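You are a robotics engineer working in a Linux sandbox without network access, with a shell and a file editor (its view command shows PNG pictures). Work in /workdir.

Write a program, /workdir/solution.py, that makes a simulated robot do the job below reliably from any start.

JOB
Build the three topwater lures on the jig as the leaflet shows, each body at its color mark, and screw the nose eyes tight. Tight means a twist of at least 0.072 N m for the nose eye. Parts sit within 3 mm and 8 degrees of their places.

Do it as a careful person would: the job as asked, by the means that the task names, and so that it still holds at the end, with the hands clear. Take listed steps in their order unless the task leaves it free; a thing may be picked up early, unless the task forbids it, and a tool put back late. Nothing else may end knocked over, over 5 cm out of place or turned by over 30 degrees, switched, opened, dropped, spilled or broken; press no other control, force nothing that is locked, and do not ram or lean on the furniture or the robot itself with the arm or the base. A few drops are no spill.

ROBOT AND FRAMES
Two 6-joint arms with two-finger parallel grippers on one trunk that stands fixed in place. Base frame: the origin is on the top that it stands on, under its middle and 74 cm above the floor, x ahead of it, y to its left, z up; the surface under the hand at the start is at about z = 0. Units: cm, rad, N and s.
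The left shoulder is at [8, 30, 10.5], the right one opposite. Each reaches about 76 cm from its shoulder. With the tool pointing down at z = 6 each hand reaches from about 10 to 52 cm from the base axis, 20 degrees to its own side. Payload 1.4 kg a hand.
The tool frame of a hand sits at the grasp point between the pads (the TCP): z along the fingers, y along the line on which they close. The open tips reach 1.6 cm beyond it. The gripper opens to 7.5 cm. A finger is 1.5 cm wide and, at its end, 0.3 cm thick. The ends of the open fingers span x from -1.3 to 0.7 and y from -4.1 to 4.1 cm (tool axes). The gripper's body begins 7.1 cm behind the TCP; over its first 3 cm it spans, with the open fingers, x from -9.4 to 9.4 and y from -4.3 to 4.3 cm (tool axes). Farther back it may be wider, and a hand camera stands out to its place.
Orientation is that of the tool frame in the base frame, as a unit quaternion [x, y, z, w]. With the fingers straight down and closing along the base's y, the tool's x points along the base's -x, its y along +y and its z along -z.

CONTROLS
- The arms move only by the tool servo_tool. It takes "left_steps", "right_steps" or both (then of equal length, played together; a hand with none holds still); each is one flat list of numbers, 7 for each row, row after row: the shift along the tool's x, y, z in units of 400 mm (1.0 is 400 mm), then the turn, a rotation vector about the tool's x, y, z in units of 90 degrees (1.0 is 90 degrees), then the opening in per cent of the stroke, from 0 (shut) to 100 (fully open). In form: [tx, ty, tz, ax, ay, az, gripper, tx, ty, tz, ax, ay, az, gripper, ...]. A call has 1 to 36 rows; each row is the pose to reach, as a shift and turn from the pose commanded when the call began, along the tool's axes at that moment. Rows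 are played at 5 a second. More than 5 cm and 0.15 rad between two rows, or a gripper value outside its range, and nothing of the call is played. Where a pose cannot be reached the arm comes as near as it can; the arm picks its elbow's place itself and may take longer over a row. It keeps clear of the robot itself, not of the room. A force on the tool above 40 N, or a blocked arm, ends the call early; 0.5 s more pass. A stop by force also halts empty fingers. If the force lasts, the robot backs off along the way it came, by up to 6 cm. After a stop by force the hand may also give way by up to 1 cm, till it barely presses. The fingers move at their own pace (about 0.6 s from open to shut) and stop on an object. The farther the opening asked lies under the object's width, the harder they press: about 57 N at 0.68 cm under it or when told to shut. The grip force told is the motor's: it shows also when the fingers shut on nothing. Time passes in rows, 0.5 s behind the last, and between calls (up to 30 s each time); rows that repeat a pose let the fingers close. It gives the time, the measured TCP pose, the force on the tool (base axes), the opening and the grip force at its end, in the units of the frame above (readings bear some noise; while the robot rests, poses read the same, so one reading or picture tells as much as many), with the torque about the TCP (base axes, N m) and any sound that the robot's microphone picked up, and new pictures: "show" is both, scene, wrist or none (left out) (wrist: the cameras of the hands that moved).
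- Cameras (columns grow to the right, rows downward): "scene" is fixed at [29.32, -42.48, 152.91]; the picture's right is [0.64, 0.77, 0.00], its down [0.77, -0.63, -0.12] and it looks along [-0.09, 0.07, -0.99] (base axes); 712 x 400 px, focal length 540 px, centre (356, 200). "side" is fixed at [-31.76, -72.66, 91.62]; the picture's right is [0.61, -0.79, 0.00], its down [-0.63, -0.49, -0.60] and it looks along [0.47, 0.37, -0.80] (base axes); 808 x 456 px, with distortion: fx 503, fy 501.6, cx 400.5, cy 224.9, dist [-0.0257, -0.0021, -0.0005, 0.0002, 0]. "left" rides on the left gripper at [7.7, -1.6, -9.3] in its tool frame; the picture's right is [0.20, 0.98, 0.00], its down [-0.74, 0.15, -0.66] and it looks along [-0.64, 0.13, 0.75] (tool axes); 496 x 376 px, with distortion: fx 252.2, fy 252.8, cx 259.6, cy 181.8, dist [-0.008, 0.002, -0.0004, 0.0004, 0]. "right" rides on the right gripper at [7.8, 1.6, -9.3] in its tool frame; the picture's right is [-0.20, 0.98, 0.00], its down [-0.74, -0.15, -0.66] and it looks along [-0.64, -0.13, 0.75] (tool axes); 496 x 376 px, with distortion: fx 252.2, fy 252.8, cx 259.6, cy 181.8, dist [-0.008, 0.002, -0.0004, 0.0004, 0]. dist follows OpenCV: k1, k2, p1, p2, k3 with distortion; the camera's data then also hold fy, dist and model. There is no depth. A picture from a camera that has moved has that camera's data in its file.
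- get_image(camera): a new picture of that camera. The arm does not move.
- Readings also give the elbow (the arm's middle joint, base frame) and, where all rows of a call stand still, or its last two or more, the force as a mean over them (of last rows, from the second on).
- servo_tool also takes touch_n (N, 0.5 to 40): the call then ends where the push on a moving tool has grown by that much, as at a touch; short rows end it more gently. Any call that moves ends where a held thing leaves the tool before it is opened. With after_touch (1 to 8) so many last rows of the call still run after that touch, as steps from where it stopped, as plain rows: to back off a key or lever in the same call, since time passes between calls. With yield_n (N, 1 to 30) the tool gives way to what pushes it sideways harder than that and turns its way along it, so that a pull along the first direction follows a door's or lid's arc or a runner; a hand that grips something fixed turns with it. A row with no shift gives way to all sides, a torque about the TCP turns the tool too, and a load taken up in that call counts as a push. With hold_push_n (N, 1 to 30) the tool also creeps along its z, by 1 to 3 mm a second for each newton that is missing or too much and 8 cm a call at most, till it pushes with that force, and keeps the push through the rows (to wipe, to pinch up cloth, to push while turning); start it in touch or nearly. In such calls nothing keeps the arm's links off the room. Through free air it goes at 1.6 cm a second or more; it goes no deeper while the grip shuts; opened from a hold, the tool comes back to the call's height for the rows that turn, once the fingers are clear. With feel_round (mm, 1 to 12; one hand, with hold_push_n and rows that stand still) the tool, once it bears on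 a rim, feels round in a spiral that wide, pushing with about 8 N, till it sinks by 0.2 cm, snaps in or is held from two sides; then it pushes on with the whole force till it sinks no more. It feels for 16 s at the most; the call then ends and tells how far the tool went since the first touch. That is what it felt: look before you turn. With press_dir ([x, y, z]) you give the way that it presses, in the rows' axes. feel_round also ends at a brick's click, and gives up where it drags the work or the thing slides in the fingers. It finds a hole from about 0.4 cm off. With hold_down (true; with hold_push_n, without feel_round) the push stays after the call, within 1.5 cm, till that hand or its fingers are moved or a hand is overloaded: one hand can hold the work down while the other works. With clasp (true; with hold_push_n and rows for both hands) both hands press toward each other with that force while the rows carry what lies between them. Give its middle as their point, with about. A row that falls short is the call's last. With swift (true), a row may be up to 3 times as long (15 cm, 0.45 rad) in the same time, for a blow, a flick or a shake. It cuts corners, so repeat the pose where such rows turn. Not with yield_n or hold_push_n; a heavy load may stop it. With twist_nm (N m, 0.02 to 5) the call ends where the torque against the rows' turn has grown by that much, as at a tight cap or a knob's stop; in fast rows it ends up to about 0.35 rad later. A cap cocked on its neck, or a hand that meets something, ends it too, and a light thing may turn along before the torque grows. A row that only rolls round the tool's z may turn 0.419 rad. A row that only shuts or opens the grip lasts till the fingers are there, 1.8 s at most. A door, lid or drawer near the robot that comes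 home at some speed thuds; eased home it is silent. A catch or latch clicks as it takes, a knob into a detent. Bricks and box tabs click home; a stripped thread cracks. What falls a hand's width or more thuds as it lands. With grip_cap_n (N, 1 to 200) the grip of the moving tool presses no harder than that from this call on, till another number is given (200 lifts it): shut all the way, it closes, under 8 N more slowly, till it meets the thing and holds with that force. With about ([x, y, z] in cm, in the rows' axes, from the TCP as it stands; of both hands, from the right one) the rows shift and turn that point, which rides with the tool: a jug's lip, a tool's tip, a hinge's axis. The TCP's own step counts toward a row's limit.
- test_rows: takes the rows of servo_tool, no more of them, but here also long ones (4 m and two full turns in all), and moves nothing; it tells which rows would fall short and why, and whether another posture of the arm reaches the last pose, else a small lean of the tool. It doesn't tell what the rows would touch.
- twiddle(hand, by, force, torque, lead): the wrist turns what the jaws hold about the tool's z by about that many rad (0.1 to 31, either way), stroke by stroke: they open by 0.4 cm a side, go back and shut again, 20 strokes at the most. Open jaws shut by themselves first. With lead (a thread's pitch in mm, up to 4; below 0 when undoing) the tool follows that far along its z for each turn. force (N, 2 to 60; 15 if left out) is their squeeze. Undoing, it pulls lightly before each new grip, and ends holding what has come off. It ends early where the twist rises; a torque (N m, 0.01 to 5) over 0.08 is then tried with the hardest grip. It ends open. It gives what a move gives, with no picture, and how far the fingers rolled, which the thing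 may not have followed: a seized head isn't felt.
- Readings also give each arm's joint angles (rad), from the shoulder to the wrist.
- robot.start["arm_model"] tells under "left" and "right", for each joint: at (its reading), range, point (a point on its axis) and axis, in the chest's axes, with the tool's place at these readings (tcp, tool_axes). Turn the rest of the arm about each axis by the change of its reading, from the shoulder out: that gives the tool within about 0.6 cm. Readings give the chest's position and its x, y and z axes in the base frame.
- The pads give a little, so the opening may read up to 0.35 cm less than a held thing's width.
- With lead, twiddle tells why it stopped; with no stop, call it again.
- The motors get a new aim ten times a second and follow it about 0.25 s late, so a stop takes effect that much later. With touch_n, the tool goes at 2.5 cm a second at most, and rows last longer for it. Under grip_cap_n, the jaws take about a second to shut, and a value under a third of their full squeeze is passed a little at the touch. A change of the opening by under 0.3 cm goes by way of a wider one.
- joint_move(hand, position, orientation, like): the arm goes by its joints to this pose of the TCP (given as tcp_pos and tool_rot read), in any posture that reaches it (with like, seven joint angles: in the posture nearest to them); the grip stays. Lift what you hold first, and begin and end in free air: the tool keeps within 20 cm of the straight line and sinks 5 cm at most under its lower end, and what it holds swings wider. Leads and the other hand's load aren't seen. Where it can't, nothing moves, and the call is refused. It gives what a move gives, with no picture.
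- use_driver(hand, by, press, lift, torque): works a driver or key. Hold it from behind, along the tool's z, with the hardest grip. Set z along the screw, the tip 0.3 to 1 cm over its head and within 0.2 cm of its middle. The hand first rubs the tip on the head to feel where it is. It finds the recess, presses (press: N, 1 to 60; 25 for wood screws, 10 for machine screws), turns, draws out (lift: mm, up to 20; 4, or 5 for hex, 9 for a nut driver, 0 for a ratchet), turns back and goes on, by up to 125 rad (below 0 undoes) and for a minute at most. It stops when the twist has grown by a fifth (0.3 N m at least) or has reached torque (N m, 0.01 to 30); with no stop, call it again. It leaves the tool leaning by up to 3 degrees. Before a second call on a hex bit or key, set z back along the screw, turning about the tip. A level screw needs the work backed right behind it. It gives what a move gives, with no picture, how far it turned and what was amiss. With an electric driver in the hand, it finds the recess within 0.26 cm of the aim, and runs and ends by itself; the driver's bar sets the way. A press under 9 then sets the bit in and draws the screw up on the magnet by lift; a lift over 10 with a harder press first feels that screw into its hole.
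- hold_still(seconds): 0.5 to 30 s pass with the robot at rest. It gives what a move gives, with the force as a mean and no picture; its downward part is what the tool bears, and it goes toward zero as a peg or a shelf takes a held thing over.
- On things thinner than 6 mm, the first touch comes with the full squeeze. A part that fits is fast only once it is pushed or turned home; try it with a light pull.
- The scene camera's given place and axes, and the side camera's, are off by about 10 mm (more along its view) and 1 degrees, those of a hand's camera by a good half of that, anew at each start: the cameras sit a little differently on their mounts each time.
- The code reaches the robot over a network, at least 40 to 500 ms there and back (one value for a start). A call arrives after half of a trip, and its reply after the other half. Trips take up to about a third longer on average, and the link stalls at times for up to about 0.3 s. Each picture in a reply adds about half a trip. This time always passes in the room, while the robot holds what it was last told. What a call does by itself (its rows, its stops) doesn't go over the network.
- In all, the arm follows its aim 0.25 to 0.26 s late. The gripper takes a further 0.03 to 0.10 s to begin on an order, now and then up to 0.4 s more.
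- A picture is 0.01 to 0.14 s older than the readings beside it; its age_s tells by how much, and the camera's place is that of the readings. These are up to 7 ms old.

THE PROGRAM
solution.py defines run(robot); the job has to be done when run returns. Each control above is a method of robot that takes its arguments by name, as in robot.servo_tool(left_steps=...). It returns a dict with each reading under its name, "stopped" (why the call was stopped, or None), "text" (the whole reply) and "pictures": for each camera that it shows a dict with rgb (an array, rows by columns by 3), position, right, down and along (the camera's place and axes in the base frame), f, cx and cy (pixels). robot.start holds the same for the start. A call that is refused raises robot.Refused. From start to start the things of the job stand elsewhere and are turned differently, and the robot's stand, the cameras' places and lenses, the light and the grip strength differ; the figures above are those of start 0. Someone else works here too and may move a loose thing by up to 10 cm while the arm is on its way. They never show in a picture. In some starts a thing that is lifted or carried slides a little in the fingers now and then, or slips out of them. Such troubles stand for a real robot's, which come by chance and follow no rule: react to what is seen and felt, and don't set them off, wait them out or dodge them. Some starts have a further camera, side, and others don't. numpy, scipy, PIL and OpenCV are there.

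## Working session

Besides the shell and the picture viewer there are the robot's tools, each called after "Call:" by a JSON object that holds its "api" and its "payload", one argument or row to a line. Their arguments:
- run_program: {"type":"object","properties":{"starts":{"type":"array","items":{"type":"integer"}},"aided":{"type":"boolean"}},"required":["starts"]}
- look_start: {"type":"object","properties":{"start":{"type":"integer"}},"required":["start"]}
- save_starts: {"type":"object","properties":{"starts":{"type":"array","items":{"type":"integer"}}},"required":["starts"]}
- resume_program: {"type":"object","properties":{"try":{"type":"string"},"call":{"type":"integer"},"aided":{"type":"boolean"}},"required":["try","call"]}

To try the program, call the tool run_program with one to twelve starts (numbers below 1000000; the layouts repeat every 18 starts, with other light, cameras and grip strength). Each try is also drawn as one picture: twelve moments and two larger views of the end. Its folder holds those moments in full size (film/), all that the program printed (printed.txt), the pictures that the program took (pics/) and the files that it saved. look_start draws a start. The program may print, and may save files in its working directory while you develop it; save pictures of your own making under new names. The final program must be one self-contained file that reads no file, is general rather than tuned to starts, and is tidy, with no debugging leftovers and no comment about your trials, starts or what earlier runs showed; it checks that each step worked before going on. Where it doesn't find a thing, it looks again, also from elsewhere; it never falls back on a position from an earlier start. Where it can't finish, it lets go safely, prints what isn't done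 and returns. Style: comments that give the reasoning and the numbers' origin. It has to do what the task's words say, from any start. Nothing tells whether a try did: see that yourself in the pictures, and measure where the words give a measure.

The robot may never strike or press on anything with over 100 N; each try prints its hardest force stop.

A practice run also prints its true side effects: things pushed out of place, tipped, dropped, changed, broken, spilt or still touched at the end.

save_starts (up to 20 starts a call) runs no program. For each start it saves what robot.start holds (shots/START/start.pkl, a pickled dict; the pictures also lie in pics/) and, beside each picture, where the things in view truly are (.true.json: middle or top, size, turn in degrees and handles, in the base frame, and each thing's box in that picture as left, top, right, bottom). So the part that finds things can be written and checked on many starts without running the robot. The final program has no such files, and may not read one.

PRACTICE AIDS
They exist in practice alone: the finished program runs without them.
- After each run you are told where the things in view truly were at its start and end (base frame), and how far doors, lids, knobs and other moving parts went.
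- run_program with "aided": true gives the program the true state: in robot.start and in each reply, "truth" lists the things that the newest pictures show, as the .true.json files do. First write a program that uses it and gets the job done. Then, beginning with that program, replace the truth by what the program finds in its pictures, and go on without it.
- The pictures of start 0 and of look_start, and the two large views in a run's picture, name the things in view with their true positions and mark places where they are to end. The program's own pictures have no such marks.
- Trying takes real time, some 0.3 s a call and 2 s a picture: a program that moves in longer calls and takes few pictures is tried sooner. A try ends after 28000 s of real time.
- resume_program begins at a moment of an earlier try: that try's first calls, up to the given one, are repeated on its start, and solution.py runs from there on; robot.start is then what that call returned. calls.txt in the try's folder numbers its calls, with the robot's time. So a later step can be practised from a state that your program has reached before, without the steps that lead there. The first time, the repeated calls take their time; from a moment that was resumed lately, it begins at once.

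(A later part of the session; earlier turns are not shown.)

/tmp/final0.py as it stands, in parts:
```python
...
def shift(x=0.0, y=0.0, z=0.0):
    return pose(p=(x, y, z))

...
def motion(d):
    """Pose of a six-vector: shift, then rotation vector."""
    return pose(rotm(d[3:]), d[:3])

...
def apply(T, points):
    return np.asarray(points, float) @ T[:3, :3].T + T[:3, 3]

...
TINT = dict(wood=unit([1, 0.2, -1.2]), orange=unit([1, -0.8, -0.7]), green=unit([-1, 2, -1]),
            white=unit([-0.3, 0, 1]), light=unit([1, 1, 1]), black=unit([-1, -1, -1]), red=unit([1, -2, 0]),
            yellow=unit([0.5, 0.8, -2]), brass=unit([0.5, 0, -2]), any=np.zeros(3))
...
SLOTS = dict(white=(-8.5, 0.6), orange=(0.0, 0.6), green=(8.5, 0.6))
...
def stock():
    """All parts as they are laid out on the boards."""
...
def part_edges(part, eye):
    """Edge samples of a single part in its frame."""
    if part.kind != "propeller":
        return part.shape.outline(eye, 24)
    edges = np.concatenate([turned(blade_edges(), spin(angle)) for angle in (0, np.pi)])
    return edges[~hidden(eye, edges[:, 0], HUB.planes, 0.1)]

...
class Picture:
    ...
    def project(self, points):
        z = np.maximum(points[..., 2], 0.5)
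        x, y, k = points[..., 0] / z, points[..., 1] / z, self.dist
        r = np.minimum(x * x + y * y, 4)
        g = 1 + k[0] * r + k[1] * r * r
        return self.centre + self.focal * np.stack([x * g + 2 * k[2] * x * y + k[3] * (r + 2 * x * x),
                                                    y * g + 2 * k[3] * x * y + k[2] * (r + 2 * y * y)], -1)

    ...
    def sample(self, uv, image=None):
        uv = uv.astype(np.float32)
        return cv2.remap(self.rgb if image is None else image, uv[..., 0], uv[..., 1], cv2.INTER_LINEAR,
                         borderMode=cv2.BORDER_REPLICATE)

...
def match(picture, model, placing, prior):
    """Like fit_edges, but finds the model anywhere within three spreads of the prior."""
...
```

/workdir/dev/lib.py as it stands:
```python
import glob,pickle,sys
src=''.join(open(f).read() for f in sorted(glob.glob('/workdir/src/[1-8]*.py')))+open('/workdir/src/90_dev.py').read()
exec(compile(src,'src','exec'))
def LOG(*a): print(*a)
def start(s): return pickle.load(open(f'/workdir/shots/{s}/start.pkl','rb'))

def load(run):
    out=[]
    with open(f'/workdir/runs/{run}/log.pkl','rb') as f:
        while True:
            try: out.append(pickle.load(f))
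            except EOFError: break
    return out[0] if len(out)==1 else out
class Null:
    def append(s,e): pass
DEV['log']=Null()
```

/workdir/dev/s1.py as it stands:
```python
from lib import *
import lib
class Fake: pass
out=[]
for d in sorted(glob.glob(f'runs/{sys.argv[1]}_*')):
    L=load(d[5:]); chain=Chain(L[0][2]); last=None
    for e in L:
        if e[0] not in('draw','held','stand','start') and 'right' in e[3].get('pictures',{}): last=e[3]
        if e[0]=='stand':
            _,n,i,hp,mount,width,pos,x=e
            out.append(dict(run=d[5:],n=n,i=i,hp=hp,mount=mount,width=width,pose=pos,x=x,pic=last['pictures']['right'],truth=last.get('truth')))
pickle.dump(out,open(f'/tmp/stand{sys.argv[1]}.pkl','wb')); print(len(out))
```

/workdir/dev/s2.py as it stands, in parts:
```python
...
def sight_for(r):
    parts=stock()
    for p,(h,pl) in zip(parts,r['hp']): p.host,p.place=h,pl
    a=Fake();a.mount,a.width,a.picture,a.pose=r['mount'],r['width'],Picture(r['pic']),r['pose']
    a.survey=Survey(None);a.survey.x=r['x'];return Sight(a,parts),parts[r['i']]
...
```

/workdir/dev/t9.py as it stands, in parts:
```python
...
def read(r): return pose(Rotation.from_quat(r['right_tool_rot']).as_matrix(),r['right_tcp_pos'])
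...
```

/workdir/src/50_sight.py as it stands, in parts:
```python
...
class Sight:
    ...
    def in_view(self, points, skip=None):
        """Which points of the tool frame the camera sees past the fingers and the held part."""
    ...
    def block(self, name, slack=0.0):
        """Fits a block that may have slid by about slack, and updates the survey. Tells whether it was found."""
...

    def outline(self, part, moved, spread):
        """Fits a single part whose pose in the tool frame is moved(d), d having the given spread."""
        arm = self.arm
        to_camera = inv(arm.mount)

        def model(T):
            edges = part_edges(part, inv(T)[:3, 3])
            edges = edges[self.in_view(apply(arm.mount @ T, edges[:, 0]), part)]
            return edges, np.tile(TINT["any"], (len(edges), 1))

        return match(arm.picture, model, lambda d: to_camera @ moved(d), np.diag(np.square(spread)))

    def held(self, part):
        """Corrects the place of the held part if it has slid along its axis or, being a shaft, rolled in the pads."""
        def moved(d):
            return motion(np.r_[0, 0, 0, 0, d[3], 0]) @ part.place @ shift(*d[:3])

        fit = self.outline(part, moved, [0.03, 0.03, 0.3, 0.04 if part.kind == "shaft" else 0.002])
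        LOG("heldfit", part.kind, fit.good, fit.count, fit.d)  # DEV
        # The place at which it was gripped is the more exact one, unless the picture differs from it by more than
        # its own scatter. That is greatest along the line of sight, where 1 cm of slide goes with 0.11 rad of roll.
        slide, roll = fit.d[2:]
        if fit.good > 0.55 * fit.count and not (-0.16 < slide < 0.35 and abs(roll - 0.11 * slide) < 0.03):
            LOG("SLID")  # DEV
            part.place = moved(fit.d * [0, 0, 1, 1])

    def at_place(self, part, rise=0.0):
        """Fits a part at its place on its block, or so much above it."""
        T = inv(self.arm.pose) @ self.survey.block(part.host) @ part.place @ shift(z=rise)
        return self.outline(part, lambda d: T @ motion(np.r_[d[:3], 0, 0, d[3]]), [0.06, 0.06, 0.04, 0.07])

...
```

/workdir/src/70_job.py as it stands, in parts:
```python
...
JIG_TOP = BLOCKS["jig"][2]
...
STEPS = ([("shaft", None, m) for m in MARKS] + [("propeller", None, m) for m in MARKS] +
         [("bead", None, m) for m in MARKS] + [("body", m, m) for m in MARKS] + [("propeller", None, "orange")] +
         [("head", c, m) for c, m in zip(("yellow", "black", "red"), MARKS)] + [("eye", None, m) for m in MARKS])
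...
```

```bash
cd /workdir && cat > dev/r2.py <<'E'
from lib import *
from s2 import sight_for
C=pickle.load(open('/tmp/pull.pkl','rb'))
prevn=None
for c in C:
    s,part=sight_for(c)
    T=inv(s.arm.pose)@s.survey.block(part.host)@part.place
    r=c['rise']
    out=[]
    f=s.outline(part,lambda d:T@shift(z=r/2)@shift(*d),[0.05,0.05,0.3])
    out.append(f"free {f.d[2]+r/2:5.2f} lat {f.d[0]:5.2f} {f.d[1]:5.2f} {f.good}/{f.count} sd {inv(f.information+np.diag([400,400,11]))[2,2]**.5:.3f}")
    a,b=(s.at_place(part,z) for z in (r,0))
    out.append(f"raised {a.good} rest {b.good}")
    print(c['run'][-2:],c['n'],part.tint.ljust(6),'rise %.2f true %.2f'%(r,c['true']),*out)
E
dev/py dev/r2.py
```

```text
64 350 yellow rise 0.54 true -0.02 free  0.71 lat  0.04  0.00 19/31 sd 0.063 raised 18 rest 14
64 344 yellow rise 0.54 true 0.00 free  0.27 lat  0.09  0.09 33/39 sd 0.057 raised 38 rest 24
64 418 black  rise 0.58 true 0.48 free  0.73 lat  0.03 -0.04 19/30 sd 0.067 raised 19 rest 16
64 408 black  rise 0.58 true 0.00 free  0.12 lat -0.07 -0.11 41/46 sd 0.054 raised 34 rest 33
64 491 red    rise 0.61 true 0.48 free  0.46 lat  0.01 -0.01 27/34 sd 0.066 raised 27 rest 31
64 482 red    rise 0.61 true 0.00 free  0.04 lat  0.03 -0.09 38/48 sd 0.056 raised 32 rest 36
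66 382 yellow rise 0.57 true -0.02 free  0.38 lat  0.08  0.07 18/32 sd 0.084 raised 21 rest 13
66 372 yellow rise 0.57 true 0.00 free  0.21 lat  0.09  0.06 36/42 sd 0.051 raised 35 rest 29
66 448 black  rise 0.57 true 0.48 free  0.65 lat -0.06 -0.04 28/33 sd 0.061 raised 26 rest 17
66 439 black  rise 0.57 true 0.00 free  0.08 lat -0.02 -0.02 43/46 sd 0.046 raised 32 rest 37
66 513 red    rise 0.53 true 0.48 free  0.43 lat -0.04 -0.05 31/33 sd 0.055 raised 30 rest 21
66 504 red    rise 0.53 true 0.00 free -0.01 lat  0.01 -0.02 39/47 sd 0.043 raised 30 rest 39
66 519 red    rise 0.69 true 0.68 free  0.59 lat -0.11 -0.01 31/33 sd 0.058 raised 30 rest 18
70 377 yellow rise 0.65 true -0.02 free  0.53 lat  0.07  0.01 19/34 sd 0.083 raised 20 rest 20
70 370 yellow rise 0.65 true 0.00 free  0.09 lat  0.09  0.06 30/42 sd 0.062 raised 34 rest 27
70 447 black  rise 0.51 true 0.38 free  0.29 lat  0.06 -0.03 22/36 sd 0.076 raised 28 rest 23
70 438 black  rise 0.51 true 0.00 free  0.01 lat  0.06  0.02 39/48 sd 0.055 raised 27 rest 38
70 516 red    rise 0.63 true 0.58 free  0.54 lat  0.02  0.02 30/35 sd 0.059 raised 30 rest 23
70 510 red    rise 0.63 true 0.00 free -0.04 lat -0.01 -0.00 41/45 sd 0.050 raised 28 rest 39
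80 369 yellow rise 0.51 true -0.02 free  0.29 lat  0.02  0.08 19/32 sd 0.077 raised 25 rest 18
80 361 yellow rise 0.51 true 0.00 free  0.11 lat  0.07  0.10 39/40 sd 0.054 raised 36 rest 35
80 445 black  rise 0.52 true 0.48 free  0.57 lat -0.03 -0.08 31/34 sd 0.060 raised 30 rest 16
80 435 black  rise 0.52 true 0.00 free  0.13 lat -0.05 -0.04 44/44 sd 0.047 raised 38 rest 44
80 514 red    rise 0.52 true 0.48 free  0.41 lat  0.08 -0.03 34/34 sd 0.053 raised 34 rest 22
80 504 red    rise 0.52 true 0.00 free -0.01 lat  0.01  0.01 46/46 sd 0.043 raised 41 rest 45
85 371 yellow rise 0.66 true -0.02 free  0.48 lat  0.01  0.12 24/33 sd 0.081 raised 26 rest 16
85 365 yellow rise 0.66 true 0.00 free  0.24 lat  0.09  0.10 35/41 sd 0.054 raised 35 rest 28
85 436 black  rise 0.66 true 0.58 free  0.65 lat -0.01 -0.11 29/32 sd 0.068 raised 29 rest 17
85 427 black  rise 0.66 true 0.00 free  0.06 lat -0.05 -0.08 47/47 sd 0.046 raised 33 rest 42
85 497 red    rise 0.58 true 0.48 free  0.36 lat  0.17 -0.01 25/33 sd 0.059 raised 24 rest 25
85 490 red    rise 0.58 true 0.00 free -0.04 lat  0.06 -0.05 33/46 sd 0.055 raised 30 rest 32
85 505 red    rise 0.57 true 0.48 free  0.41 lat  0.09 -0.00 25/33 sd 0.060 raised 23 rest 26
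85 512 red    rise 0.63 true 0.58 free  0.43 lat  0.07 -0.00 26/33 sd 0.059 raised 27 rest 27
```

```bash
cd /workdir && for r in 019 020 022; do dev/py dev/s1.py $r; done; cat dev/lib.py; ls -la /tmp/stand0*.pkl
```

```text
393
457
321
import glob,pickle,sys
src=''.join(open(f).read() for f in sorted(glob.glob('/workdir/src/[1-8]*.py')))+open('/workdir/src/90_dev.py').read()
exec(compile(src,'src','exec'))
def LOG(*a): print(*a)
def start(s): return pickle.load(open(f'/workdir/shots/{s}/start.pkl','rb'))

def load(run):
    out=[]
    with open(f'/workdir/runs/{run}/log.pkl','rb') as f:
        while True:
            try: out.append(pickle.load(f))
            except EOFError: break
    return out[0] if len(out)==1 else out
class Null:
    def append(s,e): pass
DEV['log']=Null()
-rw-r--r-- 1 agent agent 245215918 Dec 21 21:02 /tmp/stand018.pkl
-rw-r--r-- 1 agent agent 222563655 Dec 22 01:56 /tmp/stand019.pkl
-rw-r--r-- 1 agent agent 257753753 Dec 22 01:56 /tmp/stand020.pkl
-rw-r--r-- 1 agent agent 138488401 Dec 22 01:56 /tmp/stand022.pkl
```

```bash
cd /workdir && cat > dev/s3.py <<'E'
from lib import *
from s2 import sight_for
import collections
def fit(s,part,tint):
    arm=s.arm; to=inv(arm.mount)
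    T=inv(arm.pose)@s.survey.block(part.host)@part.place
    def model(T):
        e=part_edges(part,inv(T)[:3,3]); e=e[s.in_view(apply(arm.mount@T,e[:,0]),part)]
        return e,np.tile(TINT[tint or 'any'],(len(e),1))
    f=match(arm.picture,model,lambda d:to@T@motion(np.r_[d[:3],0,0,d[3]]),np.diag(np.square([.06,.06,.04,.07])))
    # colour inside the outline
    Tc=to@T; e,_=model(Tc)
    col=None
    if len(e)>4:
        p=e[:,0]-0.45*e[:,2] if part.kind!='propeller' else e[:,0]
        col=np.median(arm.picture.sample(arm.picture.project(apply(Tc,p))[None])[0],0)
    return f.good,f.count,col
res=[]
for run in sys.argv[1:]:
  S=pickle.load(open(f'/tmp/stand{run}.pkl','rb'))
  for r in S:
    s,part=sight_for(r)
    def add(p,tag):
        a=fit(s,p,None); b=fit(s,p,p.tint)
        res.append((r['run'],r['n'],p.kind,p.tint,'jig' if p.host=='jig' else 'board',tag,a[0],b[0],a[1],a[2]))
    if any(p.host=='hand' for p in s.parts): continue
    add(part,'present')
    if part.host=='jig':
        for mark,(x,y) in SLOTS.items():
            st=sorted([p for p in s.parts if p.host=='jig' and abs(p.place[0,3]-x)<1],key=lambda p:p.place[2,3])
            steps=[t for t in STEPS if t[2]==mark]
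            if len(st)>=len(steps)-1: continue
            kind,col,_=steps[len(st)]
            q=[p for p in stock() if p.kind==kind and col in(None,p.tint)][0]
            q.host='jig';q.place=shift(x,y,JIG_TOP+sum(p.shape.height for p in st));add(q,'absent')
    else:
        for p in s.parts:
            if p.board==part.host and p.host=='jig':
                h,pl=p.host,p.place;p.host,p.place=p.board,p.home;add(p,'absent');p.host,p.place=h,pl
  del S
pickle.dump(res,open('/tmp/s3_'+sys.argv[1]+'.pkl','wb'))
E
(time dev/py dev/s3.py 019 022) & (time dev/py dev/s3.py 020); wait
```

```text
real	2m50.918s
user	2m44.742s
sys	0m1.325s

real	3m34.352s
user	3m30.504s
sys	0m2.176s
```

```bash
cd /workdir && cat > dev/s4.py <<'E'
import pickle,numpy as np
R=pickle.load(open('/tmp/s3_019.pkl','rb'))+pickle.load(open('/tmp/s3_020.pkl','rb'))
keys=sorted({(r[2],r[3] or '',r[4]) for r in R})
for k in keys:
    A=[r for r in R if (r[2],r[3] or '',r[4])==k]
    P=[r for r in A if r[5]=='present'];N=[r for r in A if r[5]=='absent' and r[8]>=10]
    ok=lambda g,c:g>max(10,.42*c)
    s=f'{k} P{len(P)} N{len(N)} |'
    for j,nm in((6,'any'),(7,'tint')):
        s+=f' {nm}: FN {sum(not ok(r[j],r[8]) for r in P)} FP {sum(ok(r[j],r[8]) for r in N)} pmin {np.percentile([r[j]/max(r[8],1) for r in P],[0,5]).round(2)} nmax {np.percentile([r[j]/r[8] for r in N] or [0],[95,100]).round(2)} |'
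    print(s)
E
python3 dev/s4.py
```

```text
('bead', 'red', 'board') P81 N316 | any: FN 0 FP 13 pmin [0.67 0.71] nmax [0.42 0.56] | tint: FN 1 FP 0 pmin [0.38 0.5 ] nmax [0.12 0.21] |
('bead', 'red', 'jig') P82 N151 | any: FN 1 FP 21 pmin [0.31 0.63] nmax [0.56 0.69] | tint: FN 1 FP 0 pmin [0.21 0.56] nmax [0.24 0.33] |
('body', 'green', 'board') P29 N136 | any: FN 0 FP 0 pmin [0.54 0.55] nmax [0.2  0.27] | tint: FN 0 FP 0 pmin [0.48 0.5 ] nmax [0. 0.] |
('body', 'green', 'jig') P27 N55 | any: FN 0 FP 0 pmin [0.65 0.7 ] nmax [0.24 0.27] | tint: FN 0 FP 0 pmin [0.58 0.58] nmax [0.05 0.05] |
('body', 'orange', 'board') P29 N90 | any: FN 0 FP 0 pmin [0.65 0.68] nmax [0.2  0.28] | tint: FN 0 FP 0 pmin [0.58 0.63] nmax [0.04 0.14] |
('body', 'orange', 'jig') P27 N82 | any: FN 0 FP 0 pmin [0.58 0.58] nmax [0.18 0.26] | tint: FN 0 FP 0 pmin [0.52 0.56] nmax [0.07 0.1 ] |
('body', 'white', 'board') P33 N77 | any: FN 0 FP 1 pmin [0.69 0.76] nmax [0.25 0.46] | tint: FN 0 FP 0 pmin [0.62 0.67] nmax [0.17 0.25] |
('body', 'white', 'jig') P27 N55 | any: FN 0 FP 0 pmin [0.58 0.58] nmax [0.19 0.22] | tint: FN 25 FP 0 pmin [0.23 0.23] nmax [0.09 0.12] |
('eye', 'brass', 'board') P84 N86 | any: FN 0 FP 0 pmin [0.65 0.73] nmax [0.21 0.29] | tint: FN 0 FP 0 pmin [0.5  0.54] nmax [0.2  0.27] |
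('head', 'black', 'board') P27 N17 | any: FN 0 FP 0 pmin [0.71 0.77] nmax [0.05 0.06] | tint: FN 0 FP 0 pmin [0.62 0.69] nmax [0.02 0.04] |
('head', 'black', 'jig') P43 N53 | any: FN 0 FP 1 pmin [0.62 0.65] nmax [0.39 0.51] | tint: FN 0 FP 1 pmin [0.56 0.58] nmax [0.26 0.44] |
('head', 'red', 'board') P26 N0 | any: FN 0 FP 0 pmin [0.85 0.86] nmax [0. 0.] | tint: FN 0 FP 0 pmin [0.9 0.9] nmax [0. 0.] |
('head', 'red', 'jig') P43 N62 | any: FN 0 FP 8 pmin [0.71 0.73] nmax [0.66 1.  ] | tint: FN 0 FP 0 pmin [0.73 0.79] nmax [0.23 0.27] |
('head', 'yellow', 'board') P31 N53 | any: FN 4 FP 0 pmin [0.17 0.19] nmax [0.17 0.21] | tint: FN 4 FP 0 pmin [0. 0.] nmax [0.   0.03] |
('head', 'yellow', 'jig') P43 N81 | any: FN 0 FP 33 pmin [0.56 0.61] nmax [0.56 0.63] | tint: FN 0 FP 0 pmin [0.46 0.52] nmax [0.39 0.53] |
('propeller', '', 'board') P109 N554 | any: FN 0 FP 47 pmin [0.59 0.72] nmax [0.55 1.  ] | tint: FN 0 FP 47 pmin [0.59 0.72] nmax [0.55 1.  ] |
('propeller', '', 'jig') P108 N199 | any: FN 0 FP 10 pmin [0.58 0.65] nmax [0.42 0.69] | tint: FN 0 FP 10 pmin [0.58 0.65] nmax [0.42 0.69] |
('shaft', 'brass', 'board') P145 N503 | any: FN 0 FP 2 pmin [0.77 0.81] nmax [0.33 0.48] | tint: FN 0 FP 0 pmin [0.83 0.88] nmax [0.27 0.45] |
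('shaft', 'brass', 'jig') P82 N53 | any: FN 0 FP 0 pmin [0.81 0.86] nmax [0.13 0.15] | tint: FN 0 FP 0 pmin [0.79 0.88] nmax [0.12 0.15] |
```

```bash
cd /workdir && python3 - <<'E'
s=open('dev/s3.py').read()
s=s.replace("a=fit(s,p,None); b=fit(s,p,p.tint)","a=fit(s,p,None); b=fit(s,p,p.tint or ('light' if p.host=='jig' else 'white'))")
s=s.replace("    add(part,'present')\n","""    add(part,'present')
    for p in s.parts:
        if p is part or p.host!=part.host or (r['n']%2): continue
        if p.host=='jig' and any(q.host=='jig' and abs(q.place[0,3]-p.place[0,3])<1 and q.place[2,3]>p.place[2,3]+.01 or (q.kind=='propeller' and p.kind=='shaft' and q.host=='jig') for q in s.parts): continue
        add(p,'other')
""")
open('dev/s3.py','w').write(s)
s=open('dev/s4.py').read()
s=s.replace("    print(s)","""    print(s)
    O=[r for r in A if r[5]=='other' and r[8]>=25]
    print('      others',len(O),*[f'{nm} FN {sum(not ok(r[j],r[8]) for r in O)} {np.percentile([r[j]/r[8] for r in O] or [0],[0,5,25]).round(2)}' for j,nm in((6,'any'),(7,'tint'))])""")
open('dev/s4.py','w').write(s)
E
(dev/py dev/s3.py 019) & (dev/py dev/s3.py 020); wait; python3 dev/s4.py
```

```text
('bead', 'red', 'board') P63 N249 | any: FN 0 FP 13 pmin [0.67 0.71] nmax [0.43 0.56] | tint: FN 1 FP 0 pmin [0.38 0.5 ] nmax [0.12 0.21] |
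      others 73 any FN 0 [0.73 0.78 0.88] tint FN 0 [0.6  0.64 0.76]
('bead', 'red', 'jig') P63 N117 | any: FN 0 FP 16 pmin [0.54 0.65] nmax [0.56 0.67] | tint: FN 0 FP 0 pmin [0.48 0.56] nmax [0.25 0.33] |
      others 34 any FN 0 [0.65 0.66 0.75] tint FN 0 [0.56 0.6  0.71]
('body', 'green', 'board') P23 N104 | any: FN 0 FP 0 pmin [0.54 0.54] nmax [0.2  0.27] | tint: FN 0 FP 0 pmin [0.48 0.48] nmax [0. 0.] |
      others 21 any FN 0 [0.69 0.7  0.79] tint FN 0 [0.44 0.44 0.49]
('body', 'green', 'jig') P21 N42 | any: FN 0 FP 0 pmin [0.65 0.69] nmax [0.24 0.27] | tint: FN 0 FP 0 pmin [0.58 0.58] nmax [0.05 0.05] |
      others 19 any FN 0 [0.6  0.63 0.75] tint FN 0 [0.52 0.6  0.65]
('body', 'orange', 'board') P23 N69 | any: FN 0 FP 0 pmin [0.67 0.69] nmax [0.2  0.27] | tint: FN 0 FP 0 pmin [0.58 0.67] nmax [0.04 0.14] |
      others 10 any FN 0 [0.6  0.62 0.65] tint FN 5 [0.25 0.27 0.3 ]
('body', 'orange', 'jig') P21 N63 | any: FN 0 FP 0 pmin [0.58 0.62] nmax [0.17 0.26] | tint: FN 0 FP 0 pmin [0.52 0.56] nmax [0.07 0.08] |
      others 10 any FN 0 [0.62 0.62 0.63] tint FN 0 [0.5 0.5 0.5]
('body', 'white', 'board') P27 N57 | any: FN 0 FP 0 pmin [0.69 0.77] nmax [0.22 0.41] | tint: FN 0 FP 0 pmin [0.62 0.7 ] nmax [0.17 0.25] |
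      others 24 any FN 0 [0.73 0.73 0.75] tint FN 1 [0.38 0.44 0.51]
('body', 'white', 'jig') P21 N42 | any: FN 0 FP 0 pmin [0.58 0.58] nmax [0.19 0.22] | tint: FN 19 FP 0 pmin [0.23 0.23] nmax [0.09 0.12] |
      others 3 any FN 1 [0.39 0.42 0.54] tint FN 1 [0.33 0.35 0.42]
('eye', 'brass', 'board') P66 N68 | any: FN 0 FP 0 pmin [0.65 0.75] nmax [0.22 0.29] | tint: FN 0 FP 0 pmin [0.5  0.54] nmax [0.18 0.27] |
      others 106 any FN 0 [0.52 0.61 0.71] tint FN 6 [0.29 0.41 0.56]Traceback (most recent call last):
  File "/workdir/dev/s4.py", line 10, in <module>
    s+=f' {nm}: FN {sum(not ok(r[j],r[8]) for r in P)} FP {sum(ok(r[j],r[8]) for r in N)} pmin {np.percentile([r[j]/max(r[8],1) for r in P],[0,5]).round(2)} nmax {np.percentile([r[j]/r[8] for r in N] or [0],[95,100]).round(2)} |'
                                                                                                ~~~~~~~~~~~~~^^^^^^^^^^^^^^^^^^^^^^^^^^^^^^^^^^^^^
    return _quantile_unchecked(
        a, q, axis, out, overwrite_input, method, keepdims, weights)
    return _ureduce(a,
                    func=_quantile_ureduce_func,
    ...<5 lines>...
                    overwrite_input=overwrite_input,
                    method=method)
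    r = func(a, **kwargs)
    result = _quantile(arr,
                       quantiles=q,
    ...<2 lines>...
                       out=out,
                       weights=wgt)
    slices_having_nans = np.isnan(arr[-1, ...])
                                  ~~~^^^^^^^^^
IndexError: index -1 is out of bounds for axis 0 with size 0
```

```bash
cd /workdir && sed -i 's/for r in P\],\[0,5\]/for r in P] or [0],[0,5]/' dev/s4.py && python3 dev/s4.py | tail -20
```

```text
('head', 'black', 'board') P21 N13 | any: FN 0 FP 0 pmin [0.75 0.9 ] nmax [0.05 0.06] | tint: FN 0 FP 0 pmin [0.62 0.88] nmax [0.03 0.04] |
      others 38 any FN 2 [0.4  0.58 0.81] tint FN 0 [0.44 0.62 0.76]
('head', 'black', 'jig') P33 N42 | any: FN 0 FP 1 pmin [0.62 0.65] nmax [0.38 0.51] | tint: FN 0 FP 0 pmin [0.56 0.58] nmax [0.25 0.33] |
      others 9 any FN 0 [0.67 0.67 0.69] tint FN 0 [0.6  0.6  0.65]
('head', 'red', 'board') P21 N0 | any: FN 0 FP 0 pmin [0.9 0.9] nmax [0. 0.] | tint: FN 0 FP 0 pmin [0.9 0.9] nmax [0. 0.] |
      others 25 any FN 0 [0.58 0.6  0.71] tint FN 0 [0.58 0.68 0.71]
('head', 'red', 'jig') P33 N48 | any: FN 0 FP 5 pmin [0.73 0.74] nmax [0.62 1.  ] | tint: FN 0 FP 0 pmin [0.79 0.8 ] nmax [0.22 0.25] |
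      others 0 any FN 0 [0. 0. 0.] tint FN 0 [0. 0. 0.]
('head', 'yellow', 'board') P21 N42 | any: FN 0 FP 0 pmin [0.73 0.73] nmax [0.18 0.21] | tint: FN 0 FP 0 pmin [0.73 0.77] nmax [0.   0.03] |
      others 25 any FN 0 [0.42 0.56 0.67] tint FN 0 [0.45 0.57 0.81]
('head', 'yellow', 'jig') P33 N63 | any: FN 0 FP 26 pmin [0.56 0.62] nmax [0.56 0.63] | tint: FN 0 FP 0 pmin [0.46 0.52] nmax [0.39 0.53] |
      others 5 any FN 0 [0.57 0.59 0.65] tint FN 0 [0.55 0.56 0.61]
('propeller', '', 'board') P85 N432 | any: FN 0 FP 36 pmin [0.62 0.72] nmax [0.54 1.  ] | tint: FN 22 FP 0 pmin [0.18 0.23] nmax [0.19 0.39] |
      others 47 any FN 0 [0.59 0.7  0.78] tint FN 8 [0.31 0.35 0.44]
('propeller', '', 'jig') P84 N154 | any: FN 0 FP 6 pmin [0.58 0.65] nmax [0.41 0.69] | tint: FN 8 FP 3 pmin [0.29 0.36] nmax [0.32 0.49] |
      others 26 any FN 0 [0.47 0.59 0.77] tint FN 4 [0.29 0.4  0.53]
('shaft', 'brass', 'board') P127 N403 | any: FN 0 FP 1 pmin [0.77 0.81] nmax [0.33 0.48] | tint: FN 0 FP 0 pmin [0.83 0.88] nmax [0.27 0.45] |
      others 72 any FN 0 [0.54 0.88 0.92] tint FN 0 [0.73 0.92 0.94]
('shaft', 'brass', 'jig') P64 N41 | any: FN 0 FP 0 pmin [0.81 0.88] nmax [0.12 0.15] | tint: FN 0 FP 0 pmin [0.79 0.88] nmax [0.12 0.15] |
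      others 17 any FN 0 [0.74 0.78 0.88] tint FN 0 [0.9  0.9  0.92]
```

```bash
cd /workdir && python3 - <<'E'
import pickle
R=pickle.load(open('/tmp/s3_019.pkl','rb'))+pickle.load(open('/tmp/s3_020.pkl','rb'))
for k in (('head','yellow','jig'),('bead','red','board'),('bead','red','jig')):
    A=[r for r in R if (r[2],r[3],r[4])==k and r[5]!='absent' and r[8]>15]
    print(k,[(r[0][-2:],r[1],r[6],r[7],r[8]) for r in sorted(A,key=lambda r:r[7]/r[8])[:14]])
    A=[r for r in R if (r[2],r[3],r[4])==k and r[5]=='absent' and r[8]>=10]
    print('   absent',[(r[0][-2:],r[1],r[6],r[7],r[8]) for r in sorted(A,key=lambda r:-r[7]/r[8])[:10]])
E
```

```text
('head', 'yellow', 'jig') [('45', 304, 38, 22, 48), ('63', 299, 33, 24, 48), ('49', 363, 39, 26, 48), ('70', 330, 26, 16, 29), ('44', 363, 33, 27, 48), ('58', 311, 34, 27, 48), ('65', 286, 34, 29, 48), ('64', 326, 16, 17, 28), ('49', 384, 15, 15, 24), ('51', 356, 34, 31, 48), ('52', 380, 36, 31, 48), ('57', 318, 36, 31, 48), ('64', 305, 35, 31, 48), ('46', 320, 35, 32, 48)]
   absent [('47', 259, 8, 8, 15), ('65', 223, 8, 7, 15), ('60', 285, 9, 8, 18), ('64', 239, 11, 9, 23), ('51', 270, 8, 7, 18), ('61', 229, 9, 7, 18), ('59', 233, 10, 7, 21), ('50', 282, 12, 8, 25), ('57', 254, 11, 7, 22), ('63', 232, 10, 6, 19)]
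('bead', 'red', 'board') [('62', 129, 37, 18, 48), ('58', 179, 43, 23, 48), ('61', 128, 34, 23, 48), ('51', 188, 34, 24, 48), ('51', 212, 38, 24, 48), ('58', 138, 41, 24, 48), ('47', 167, 43, 25, 48), ('51', 170, 38, 25, 48), ('52', 186, 37, 25, 48), ('59', 133, 32, 25, 48), ('59', 170, 34, 25, 48), ('65', 148, 40, 25, 48), ('47', 189, 42, 26, 48), ('56', 130, 36, 26, 48)]
   absent [('52', 487, 13, 6, 28), ('46', 178, 13, 10, 48), ('54', 303, 20, 10, 48), ('44', 536, 24, 7, 48), ('49', 328, 19, 7, 48), ('58', 179, 14, 7, 48), ('51', 317, 17, 5, 35), ('45', 349, 5, 2, 15), ('50', 520, 5, 2, 15), ('65', 396, 18, 5, 39)]
('bead', 'red', 'jig') [('65', 165, 42, 23, 48), ('58', 154, 47, 24, 48), ('60', 240, 38, 26, 48), ('47', 202, 33, 27, 48), ('54', 214, 34, 27, 48), ('63', 232, 38, 27, 48), ('49', 282, 23, 18, 31), ('49', 256, 36, 28, 48), ('52', 223, 36, 28, 48), ('63', 193, 38, 28, 48), ('65', 184, 36, 28, 48), ('52', 200, 31, 29, 48), ('58', 197, 35, 29, 48), ('62', 145, 42, 29, 48)]
   absent [('47', 121, 20, 16, 48), ('70', 171, 8, 4, 12), ('57', 121, 24, 15, 48), ('70', 150, 15, 14, 48), ('54', 134, 20, 13, 48), ('60', 132, 13, 12, 48), ('65', 102, 25, 12, 48), ('56', 101, 24, 11, 48), ('62', 102, 16, 11, 48), ('64', 83, 17, 11, 48)]
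```

```bash
cd /workdir && python3 - <<'E'
s=open('src/50_sight.py').read()
old=s[s.index("    def outline(self"):s.index("    def held(self")]
new='''    def outline(self, part, moved, spread, tint="any"):
        """Fits a single part whose pose in the tool frame is moved(d), d having the given spread."""
        arm = self.arm
        to_camera = inv(arm.mount)

        def model(T):
            edges = part_edges(part, inv(T)[:3, 3])
            edges = edges[self.in_view(apply(arm.mount @ T, edges[:, 0]), part)]
            return edges, np.tile(TINT[tint], (len(edges), 1))

        return match(arm.picture, model, lambda d: to_camera @ moved(d), np.diag(np.square(spread)))

'''
s=s.replace(old,new)
open('src/50_sight.py','w').write(s)
s=open('dev/r2.py').read()
s=s.replace("[0.05,0.05,0.3])","[0.07,0.07,0.3],part.tint)")
open('dev/r2.py','w').write(s)
E
dev/py dev/r2.py | cut -c1-90
```

```text
64 350 yellow rise 0.54 true -0.02 free  0.55 lat  0.14  0.06 27/33 sd 0.067 raised 18 res
64 344 yellow rise 0.54 true 0.00 free  0.12 lat  0.05  0.03 35/39 sd 0.057 raised 38 rest
64 418 black  rise 0.58 true 0.48 free  0.74 lat  0.02 -0.06 20/30 sd 0.066 raised 19 rest
64 408 black  rise 0.58 true 0.00 free  0.19 lat -0.09 -0.13 40/45 sd 0.054 raised 34 rest
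64 491 red    rise 0.61 true 0.48 free  0.56 lat  0.02 -0.05 33/33 sd 0.058 raised 27 rest
64 482 red    rise 0.61 true 0.00 free  0.03 lat  0.07 -0.10 47/48 sd 0.048 raised 32 rest
66 382 yellow rise 0.57 true -0.02 free  0.65 lat  0.15  0.10 28/32 sd 0.059 raised 21 res
66 372 yellow rise 0.57 true 0.00 free  0.15 lat  0.04  0.03 34/41 sd 0.051 raised 35 rest
66 448 black  rise 0.57 true 0.48 free  0.73 lat -0.08 -0.05 31/33 sd 0.058 raised 26 rest
66 439 black  rise 0.57 true 0.00 free  0.10 lat -0.02 -0.01 44/46 sd 0.048 raised 32 rest
66 513 red    rise 0.53 true 0.48 free  0.52 lat -0.03 -0.09 33/33 sd 0.053 raised 30 rest
66 504 red    rise 0.53 true 0.00 free  0.01 lat  0.02 -0.03 44/47 sd 0.042 raised 30 rest
66 519 red    rise 0.69 true 0.68 free  0.71 lat -0.11 -0.06 33/33 sd 0.053 raised 30 rest
70 377 yellow rise 0.65 true -0.02 free  0.71 lat  0.10  0.07 22/34 sd 0.073 raised 20 res
70 370 yellow rise 0.65 true 0.00 free  0.15 lat  0.07  0.07 33/42 sd 0.058 raised 34 rest
70 447 black  rise 0.51 true 0.38 free  0.41 lat  0.06 -0.06 18/34 sd 0.070 raised 28 rest
70 438 black  rise 0.51 true 0.00 free  0.02 lat  0.05  0.01 31/48 sd 0.059 raised 27 rest
70 516 red    rise 0.63 true 0.58 free  0.60 lat  0.05  0.03 30/35 sd 0.059 raised 30 rest
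70 510 red    rise 0.63 true 0.00 free  0.01 lat  0.00  0.01 40/45 sd 0.050 raised 28 rest
80 369 yellow rise 0.51 true -0.02 free  0.48 lat  0.06  0.12 30/31 sd 0.062 raised 25 res
80 361 yellow rise 0.51 true 0.00 free  0.07 lat  0.04  0.04 37/40 sd 0.050 raised 36 rest
80 445 black  rise 0.52 true 0.48 free  0.65 lat -0.05 -0.12 33/34 sd 0.055 raised 30 rest
80 435 black  rise 0.52 true 0.00 free  0.16 lat -0.05 -0.05 44/44 sd 0.047 raised 38 rest
80 514 red    rise 0.52 true 0.48 free  0.53 lat  0.07 -0.09 34/34 sd 0.052 raised 34 rest
80 504 red    rise 0.52 true 0.00 free  0.05 lat -0.00 -0.02 46/46 sd 0.042 raised 41 rest
85 371 yellow rise 0.66 true -0.02 free  0.67 lat  0.06  0.15 31/32 sd 0.063 raised 26 res
85 365 yellow rise 0.66 true 0.00 free  0.11 lat  0.04  0.06 36/42 sd 0.051 raised 35 rest
85 436 black  rise 0.66 true 0.58 free  0.75 lat -0.03 -0.14 27/32 sd 0.060 raised 29 rest
85 427 black  rise 0.66 true 0.00 free  0.09 lat -0.06 -0.09 46/46 sd 0.048 raised 33 rest
85 497 red    rise 0.58 true 0.48 free  0.44 lat  0.17 -0.04 30/33 sd 0.055 raised 24 rest
85 490 red    rise 0.58 true 0.00 free -0.07 lat  0.04 -0.03 44/46 sd 0.048 raised 30 rest
85 505 red    rise 0.57 true 0.48 free  0.47 lat  0.08 -0.01 30/33 sd 0.055 raised 23 rest
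85 512 red    rise 0.63 true 0.58 free  0.50 lat  0.06 -0.02 29/32 sd 0.056 raised 27 rest
```

```bash
cd /workdir && grep -H -o "RECOVER.*" runs/01[789]_*/log.txt runs/02*_*/log.txt | cut -c1-150 | head -50; ls runs | tail -5; ls runs/021_start67
```

```text
runs/018_start27/log.txt:RECOVER Stuck('the bead does not go onto the shaft')
runs/018_start27/log.txt:RECOVER Stuck('the bead does not go onto the shaft')
runs/018_start27/log.txt:RECOVER Stuck('the nose eye is not between the fingers')
runs/018_start27/log.txt:RECOVER Stuck('stopped in row 7 (right hand): the held thing left the tool; the commanded pose is now the measured one')
runs/018_start27/log.txt:RECOVER Moved('small')
runs/018_start27/log.txt:RECOVER Stuck('no way to take the eye')
runs/018_start29/log.txt:RECOVER Stuck('the bead does not go onto the shaft')
runs/018_start31/log.txt:RECOVER Stuck('the bead does not go onto the shaft')
runs/018_start39/log.txt:RECOVER Stuck('the nose eye is not between the fingers')
runs/018_start39/log.txt:RECOVER Stuck('stopped in row 4 (right hand): the held thing left the tool; the commanded pose is now the measured one')
runs/018_start39/log.txt:RECOVER Stuck('stopped in row 3 (right hand): the held thing left the tool; the commanded pose is now the measured one')
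runs/018_start39/log.txt:RECOVER Stuck('stopped in row 5 (right hand): the held thing left the tool; the commanded pose is now the measured one')
runs/018_start40/log.txt:RECOVER Stuck('stopped in row 21 (right hand): the held thing left the tool; the commanded pose is now the measured one')
runs/018_start40/log.txt:RECOVER Moved('small')
runs/018_start40/log.txt:RECOVER Stuck('stopped in row 7 (right hand): the held thing left the tool; the commanded pose is now the measured one')
runs/018_start40/log.txt:RECOVER Moved('small')
runs/018_start42/log.txt:RECOVER Stuck('the nose eye is not between the fingers')
runs/018_start42/log.txt:RECOVER Stuck('stopped in row 6 (right hand): the held thing left the tool; the commanded pose is now the measured one')
runs/018_start42/log.txt:RECOVER Stuck('stopped in row 6 (right hand): the held thing left the tool; the commanded pose is now the measured one')
runs/018_start42/log.txt:RECOVER Stuck('stopped in row 7 (right hand): the held thing left the tool; the commanded pose is now the measured one')
runs/018_start43/log.txt:RECOVER Stuck('the bead does not go onto the shaft')
runs/019_start44/log.txt:RECOVER Stuck('the fingers shut to 0.34 cm, not on the shaft')
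runs/019_start44/log.txt:RECOVER Stuck('the fingers shut to 0.41 cm, not on the shaft')
runs/019_start44/log.txt:RECOVER Stuck('the fingers shut to 0.35 cm, not on the shaft')
runs/019_start44/log.txt:RECOVER Stuck('the fingers shut to 0.38 cm, not on the shaft')
runs/019_start44/log.txt:RECOVER Stuck('the fingers shut to 0.32 cm, not on the shaft')
runs/019_start44/log.txt:RECOVER Stuck('the fingers shut to 0.32 cm, not on the shaft')
runs/019_start45/log.txt:RECOVER Stuck('the fingers shut to 0.79 cm, not on the shaft')
runs/019_start45/log.txt:RECOVER Stuck('the fingers shut to 0.82 cm, not on the shaft')
runs/019_start45/log.txt:RECOVER Stuck('the fingers shut to 0.78 cm, not on the shaft')
runs/019_start45/log.txt:RECOVER Stuck('the fingers shut to 2.74 cm, not on the body')
runs/019_start45/log.txt:RECOVER Stuck('a pose is out of reach')
runs/019_start45/log.txt:RECOVER Stuck('a pose is out of reach')
runs/019_start45/log.txt:RECOVER Stuck('a pose is out of reach')
runs/019_start45/log.txt:RECOVER Stuck('a pose is out of reach')
runs/019_start45/log.txt:RECOVER Stuck('a pose is out of reach')
runs/019_start46/log.txt:RECOVER Stuck('the fingers shut to 0.89 cm, not on the shaft')
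runs/019_start46/log.txt:RECOVER Stuck('the fingers shut to 0.83 cm, not on the shaft')
runs/019_start46/log.txt:RECOVER Stuck('the fingers shut to 0.9 cm, not on the shaft')
runs/019_start46/log.txt:RECOVER Stuck('the fingers shut to 0.78 cm, not on the shaft')
runs/019_start46/log.txt:RECOVER Stuck('the propeller is gripped too high or too low')
runs/019_start46/log.txt:RECOVER Stuck('the eye is gripped too high or too low')
runs/019_start47/log.txt:RECOVER Stuck('the fingers shut to 0.76 cm, not on the shaft')
runs/019_start47/log.txt:RECOVER Stuck('the fingers shut to 2.62 cm, not on the body')
runs/019_start47/log.txt:RECOVER Stuck('the fingers shut to 2.66 cm, not on the body')
runs/019_start47/log.txt:RECOVER Stuck('the fingers shut to 2.66 cm, not on the body')
runs/019_start48/log.txt:RECOVER Stuck('the fingers shut to 0.37 cm, not on the shaft')
runs/019_start48/log.txt:RECOVER Stuck('the fingers shut to 0.3 cm, not on the shaft')
runs/019_start48/log.txt:RECOVER Stuck('the fingers shut to 0.34 cm, not on the shaft')
runs/019_start48/log.txt:RECOVER Stuck('the fingers shut to 0.35 cm, not on the shaft')
022_start66
022_start67
022_start70
022_start80
022_start85
calls.txt
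film
film.png
pics
printed.txt
solution.py
```

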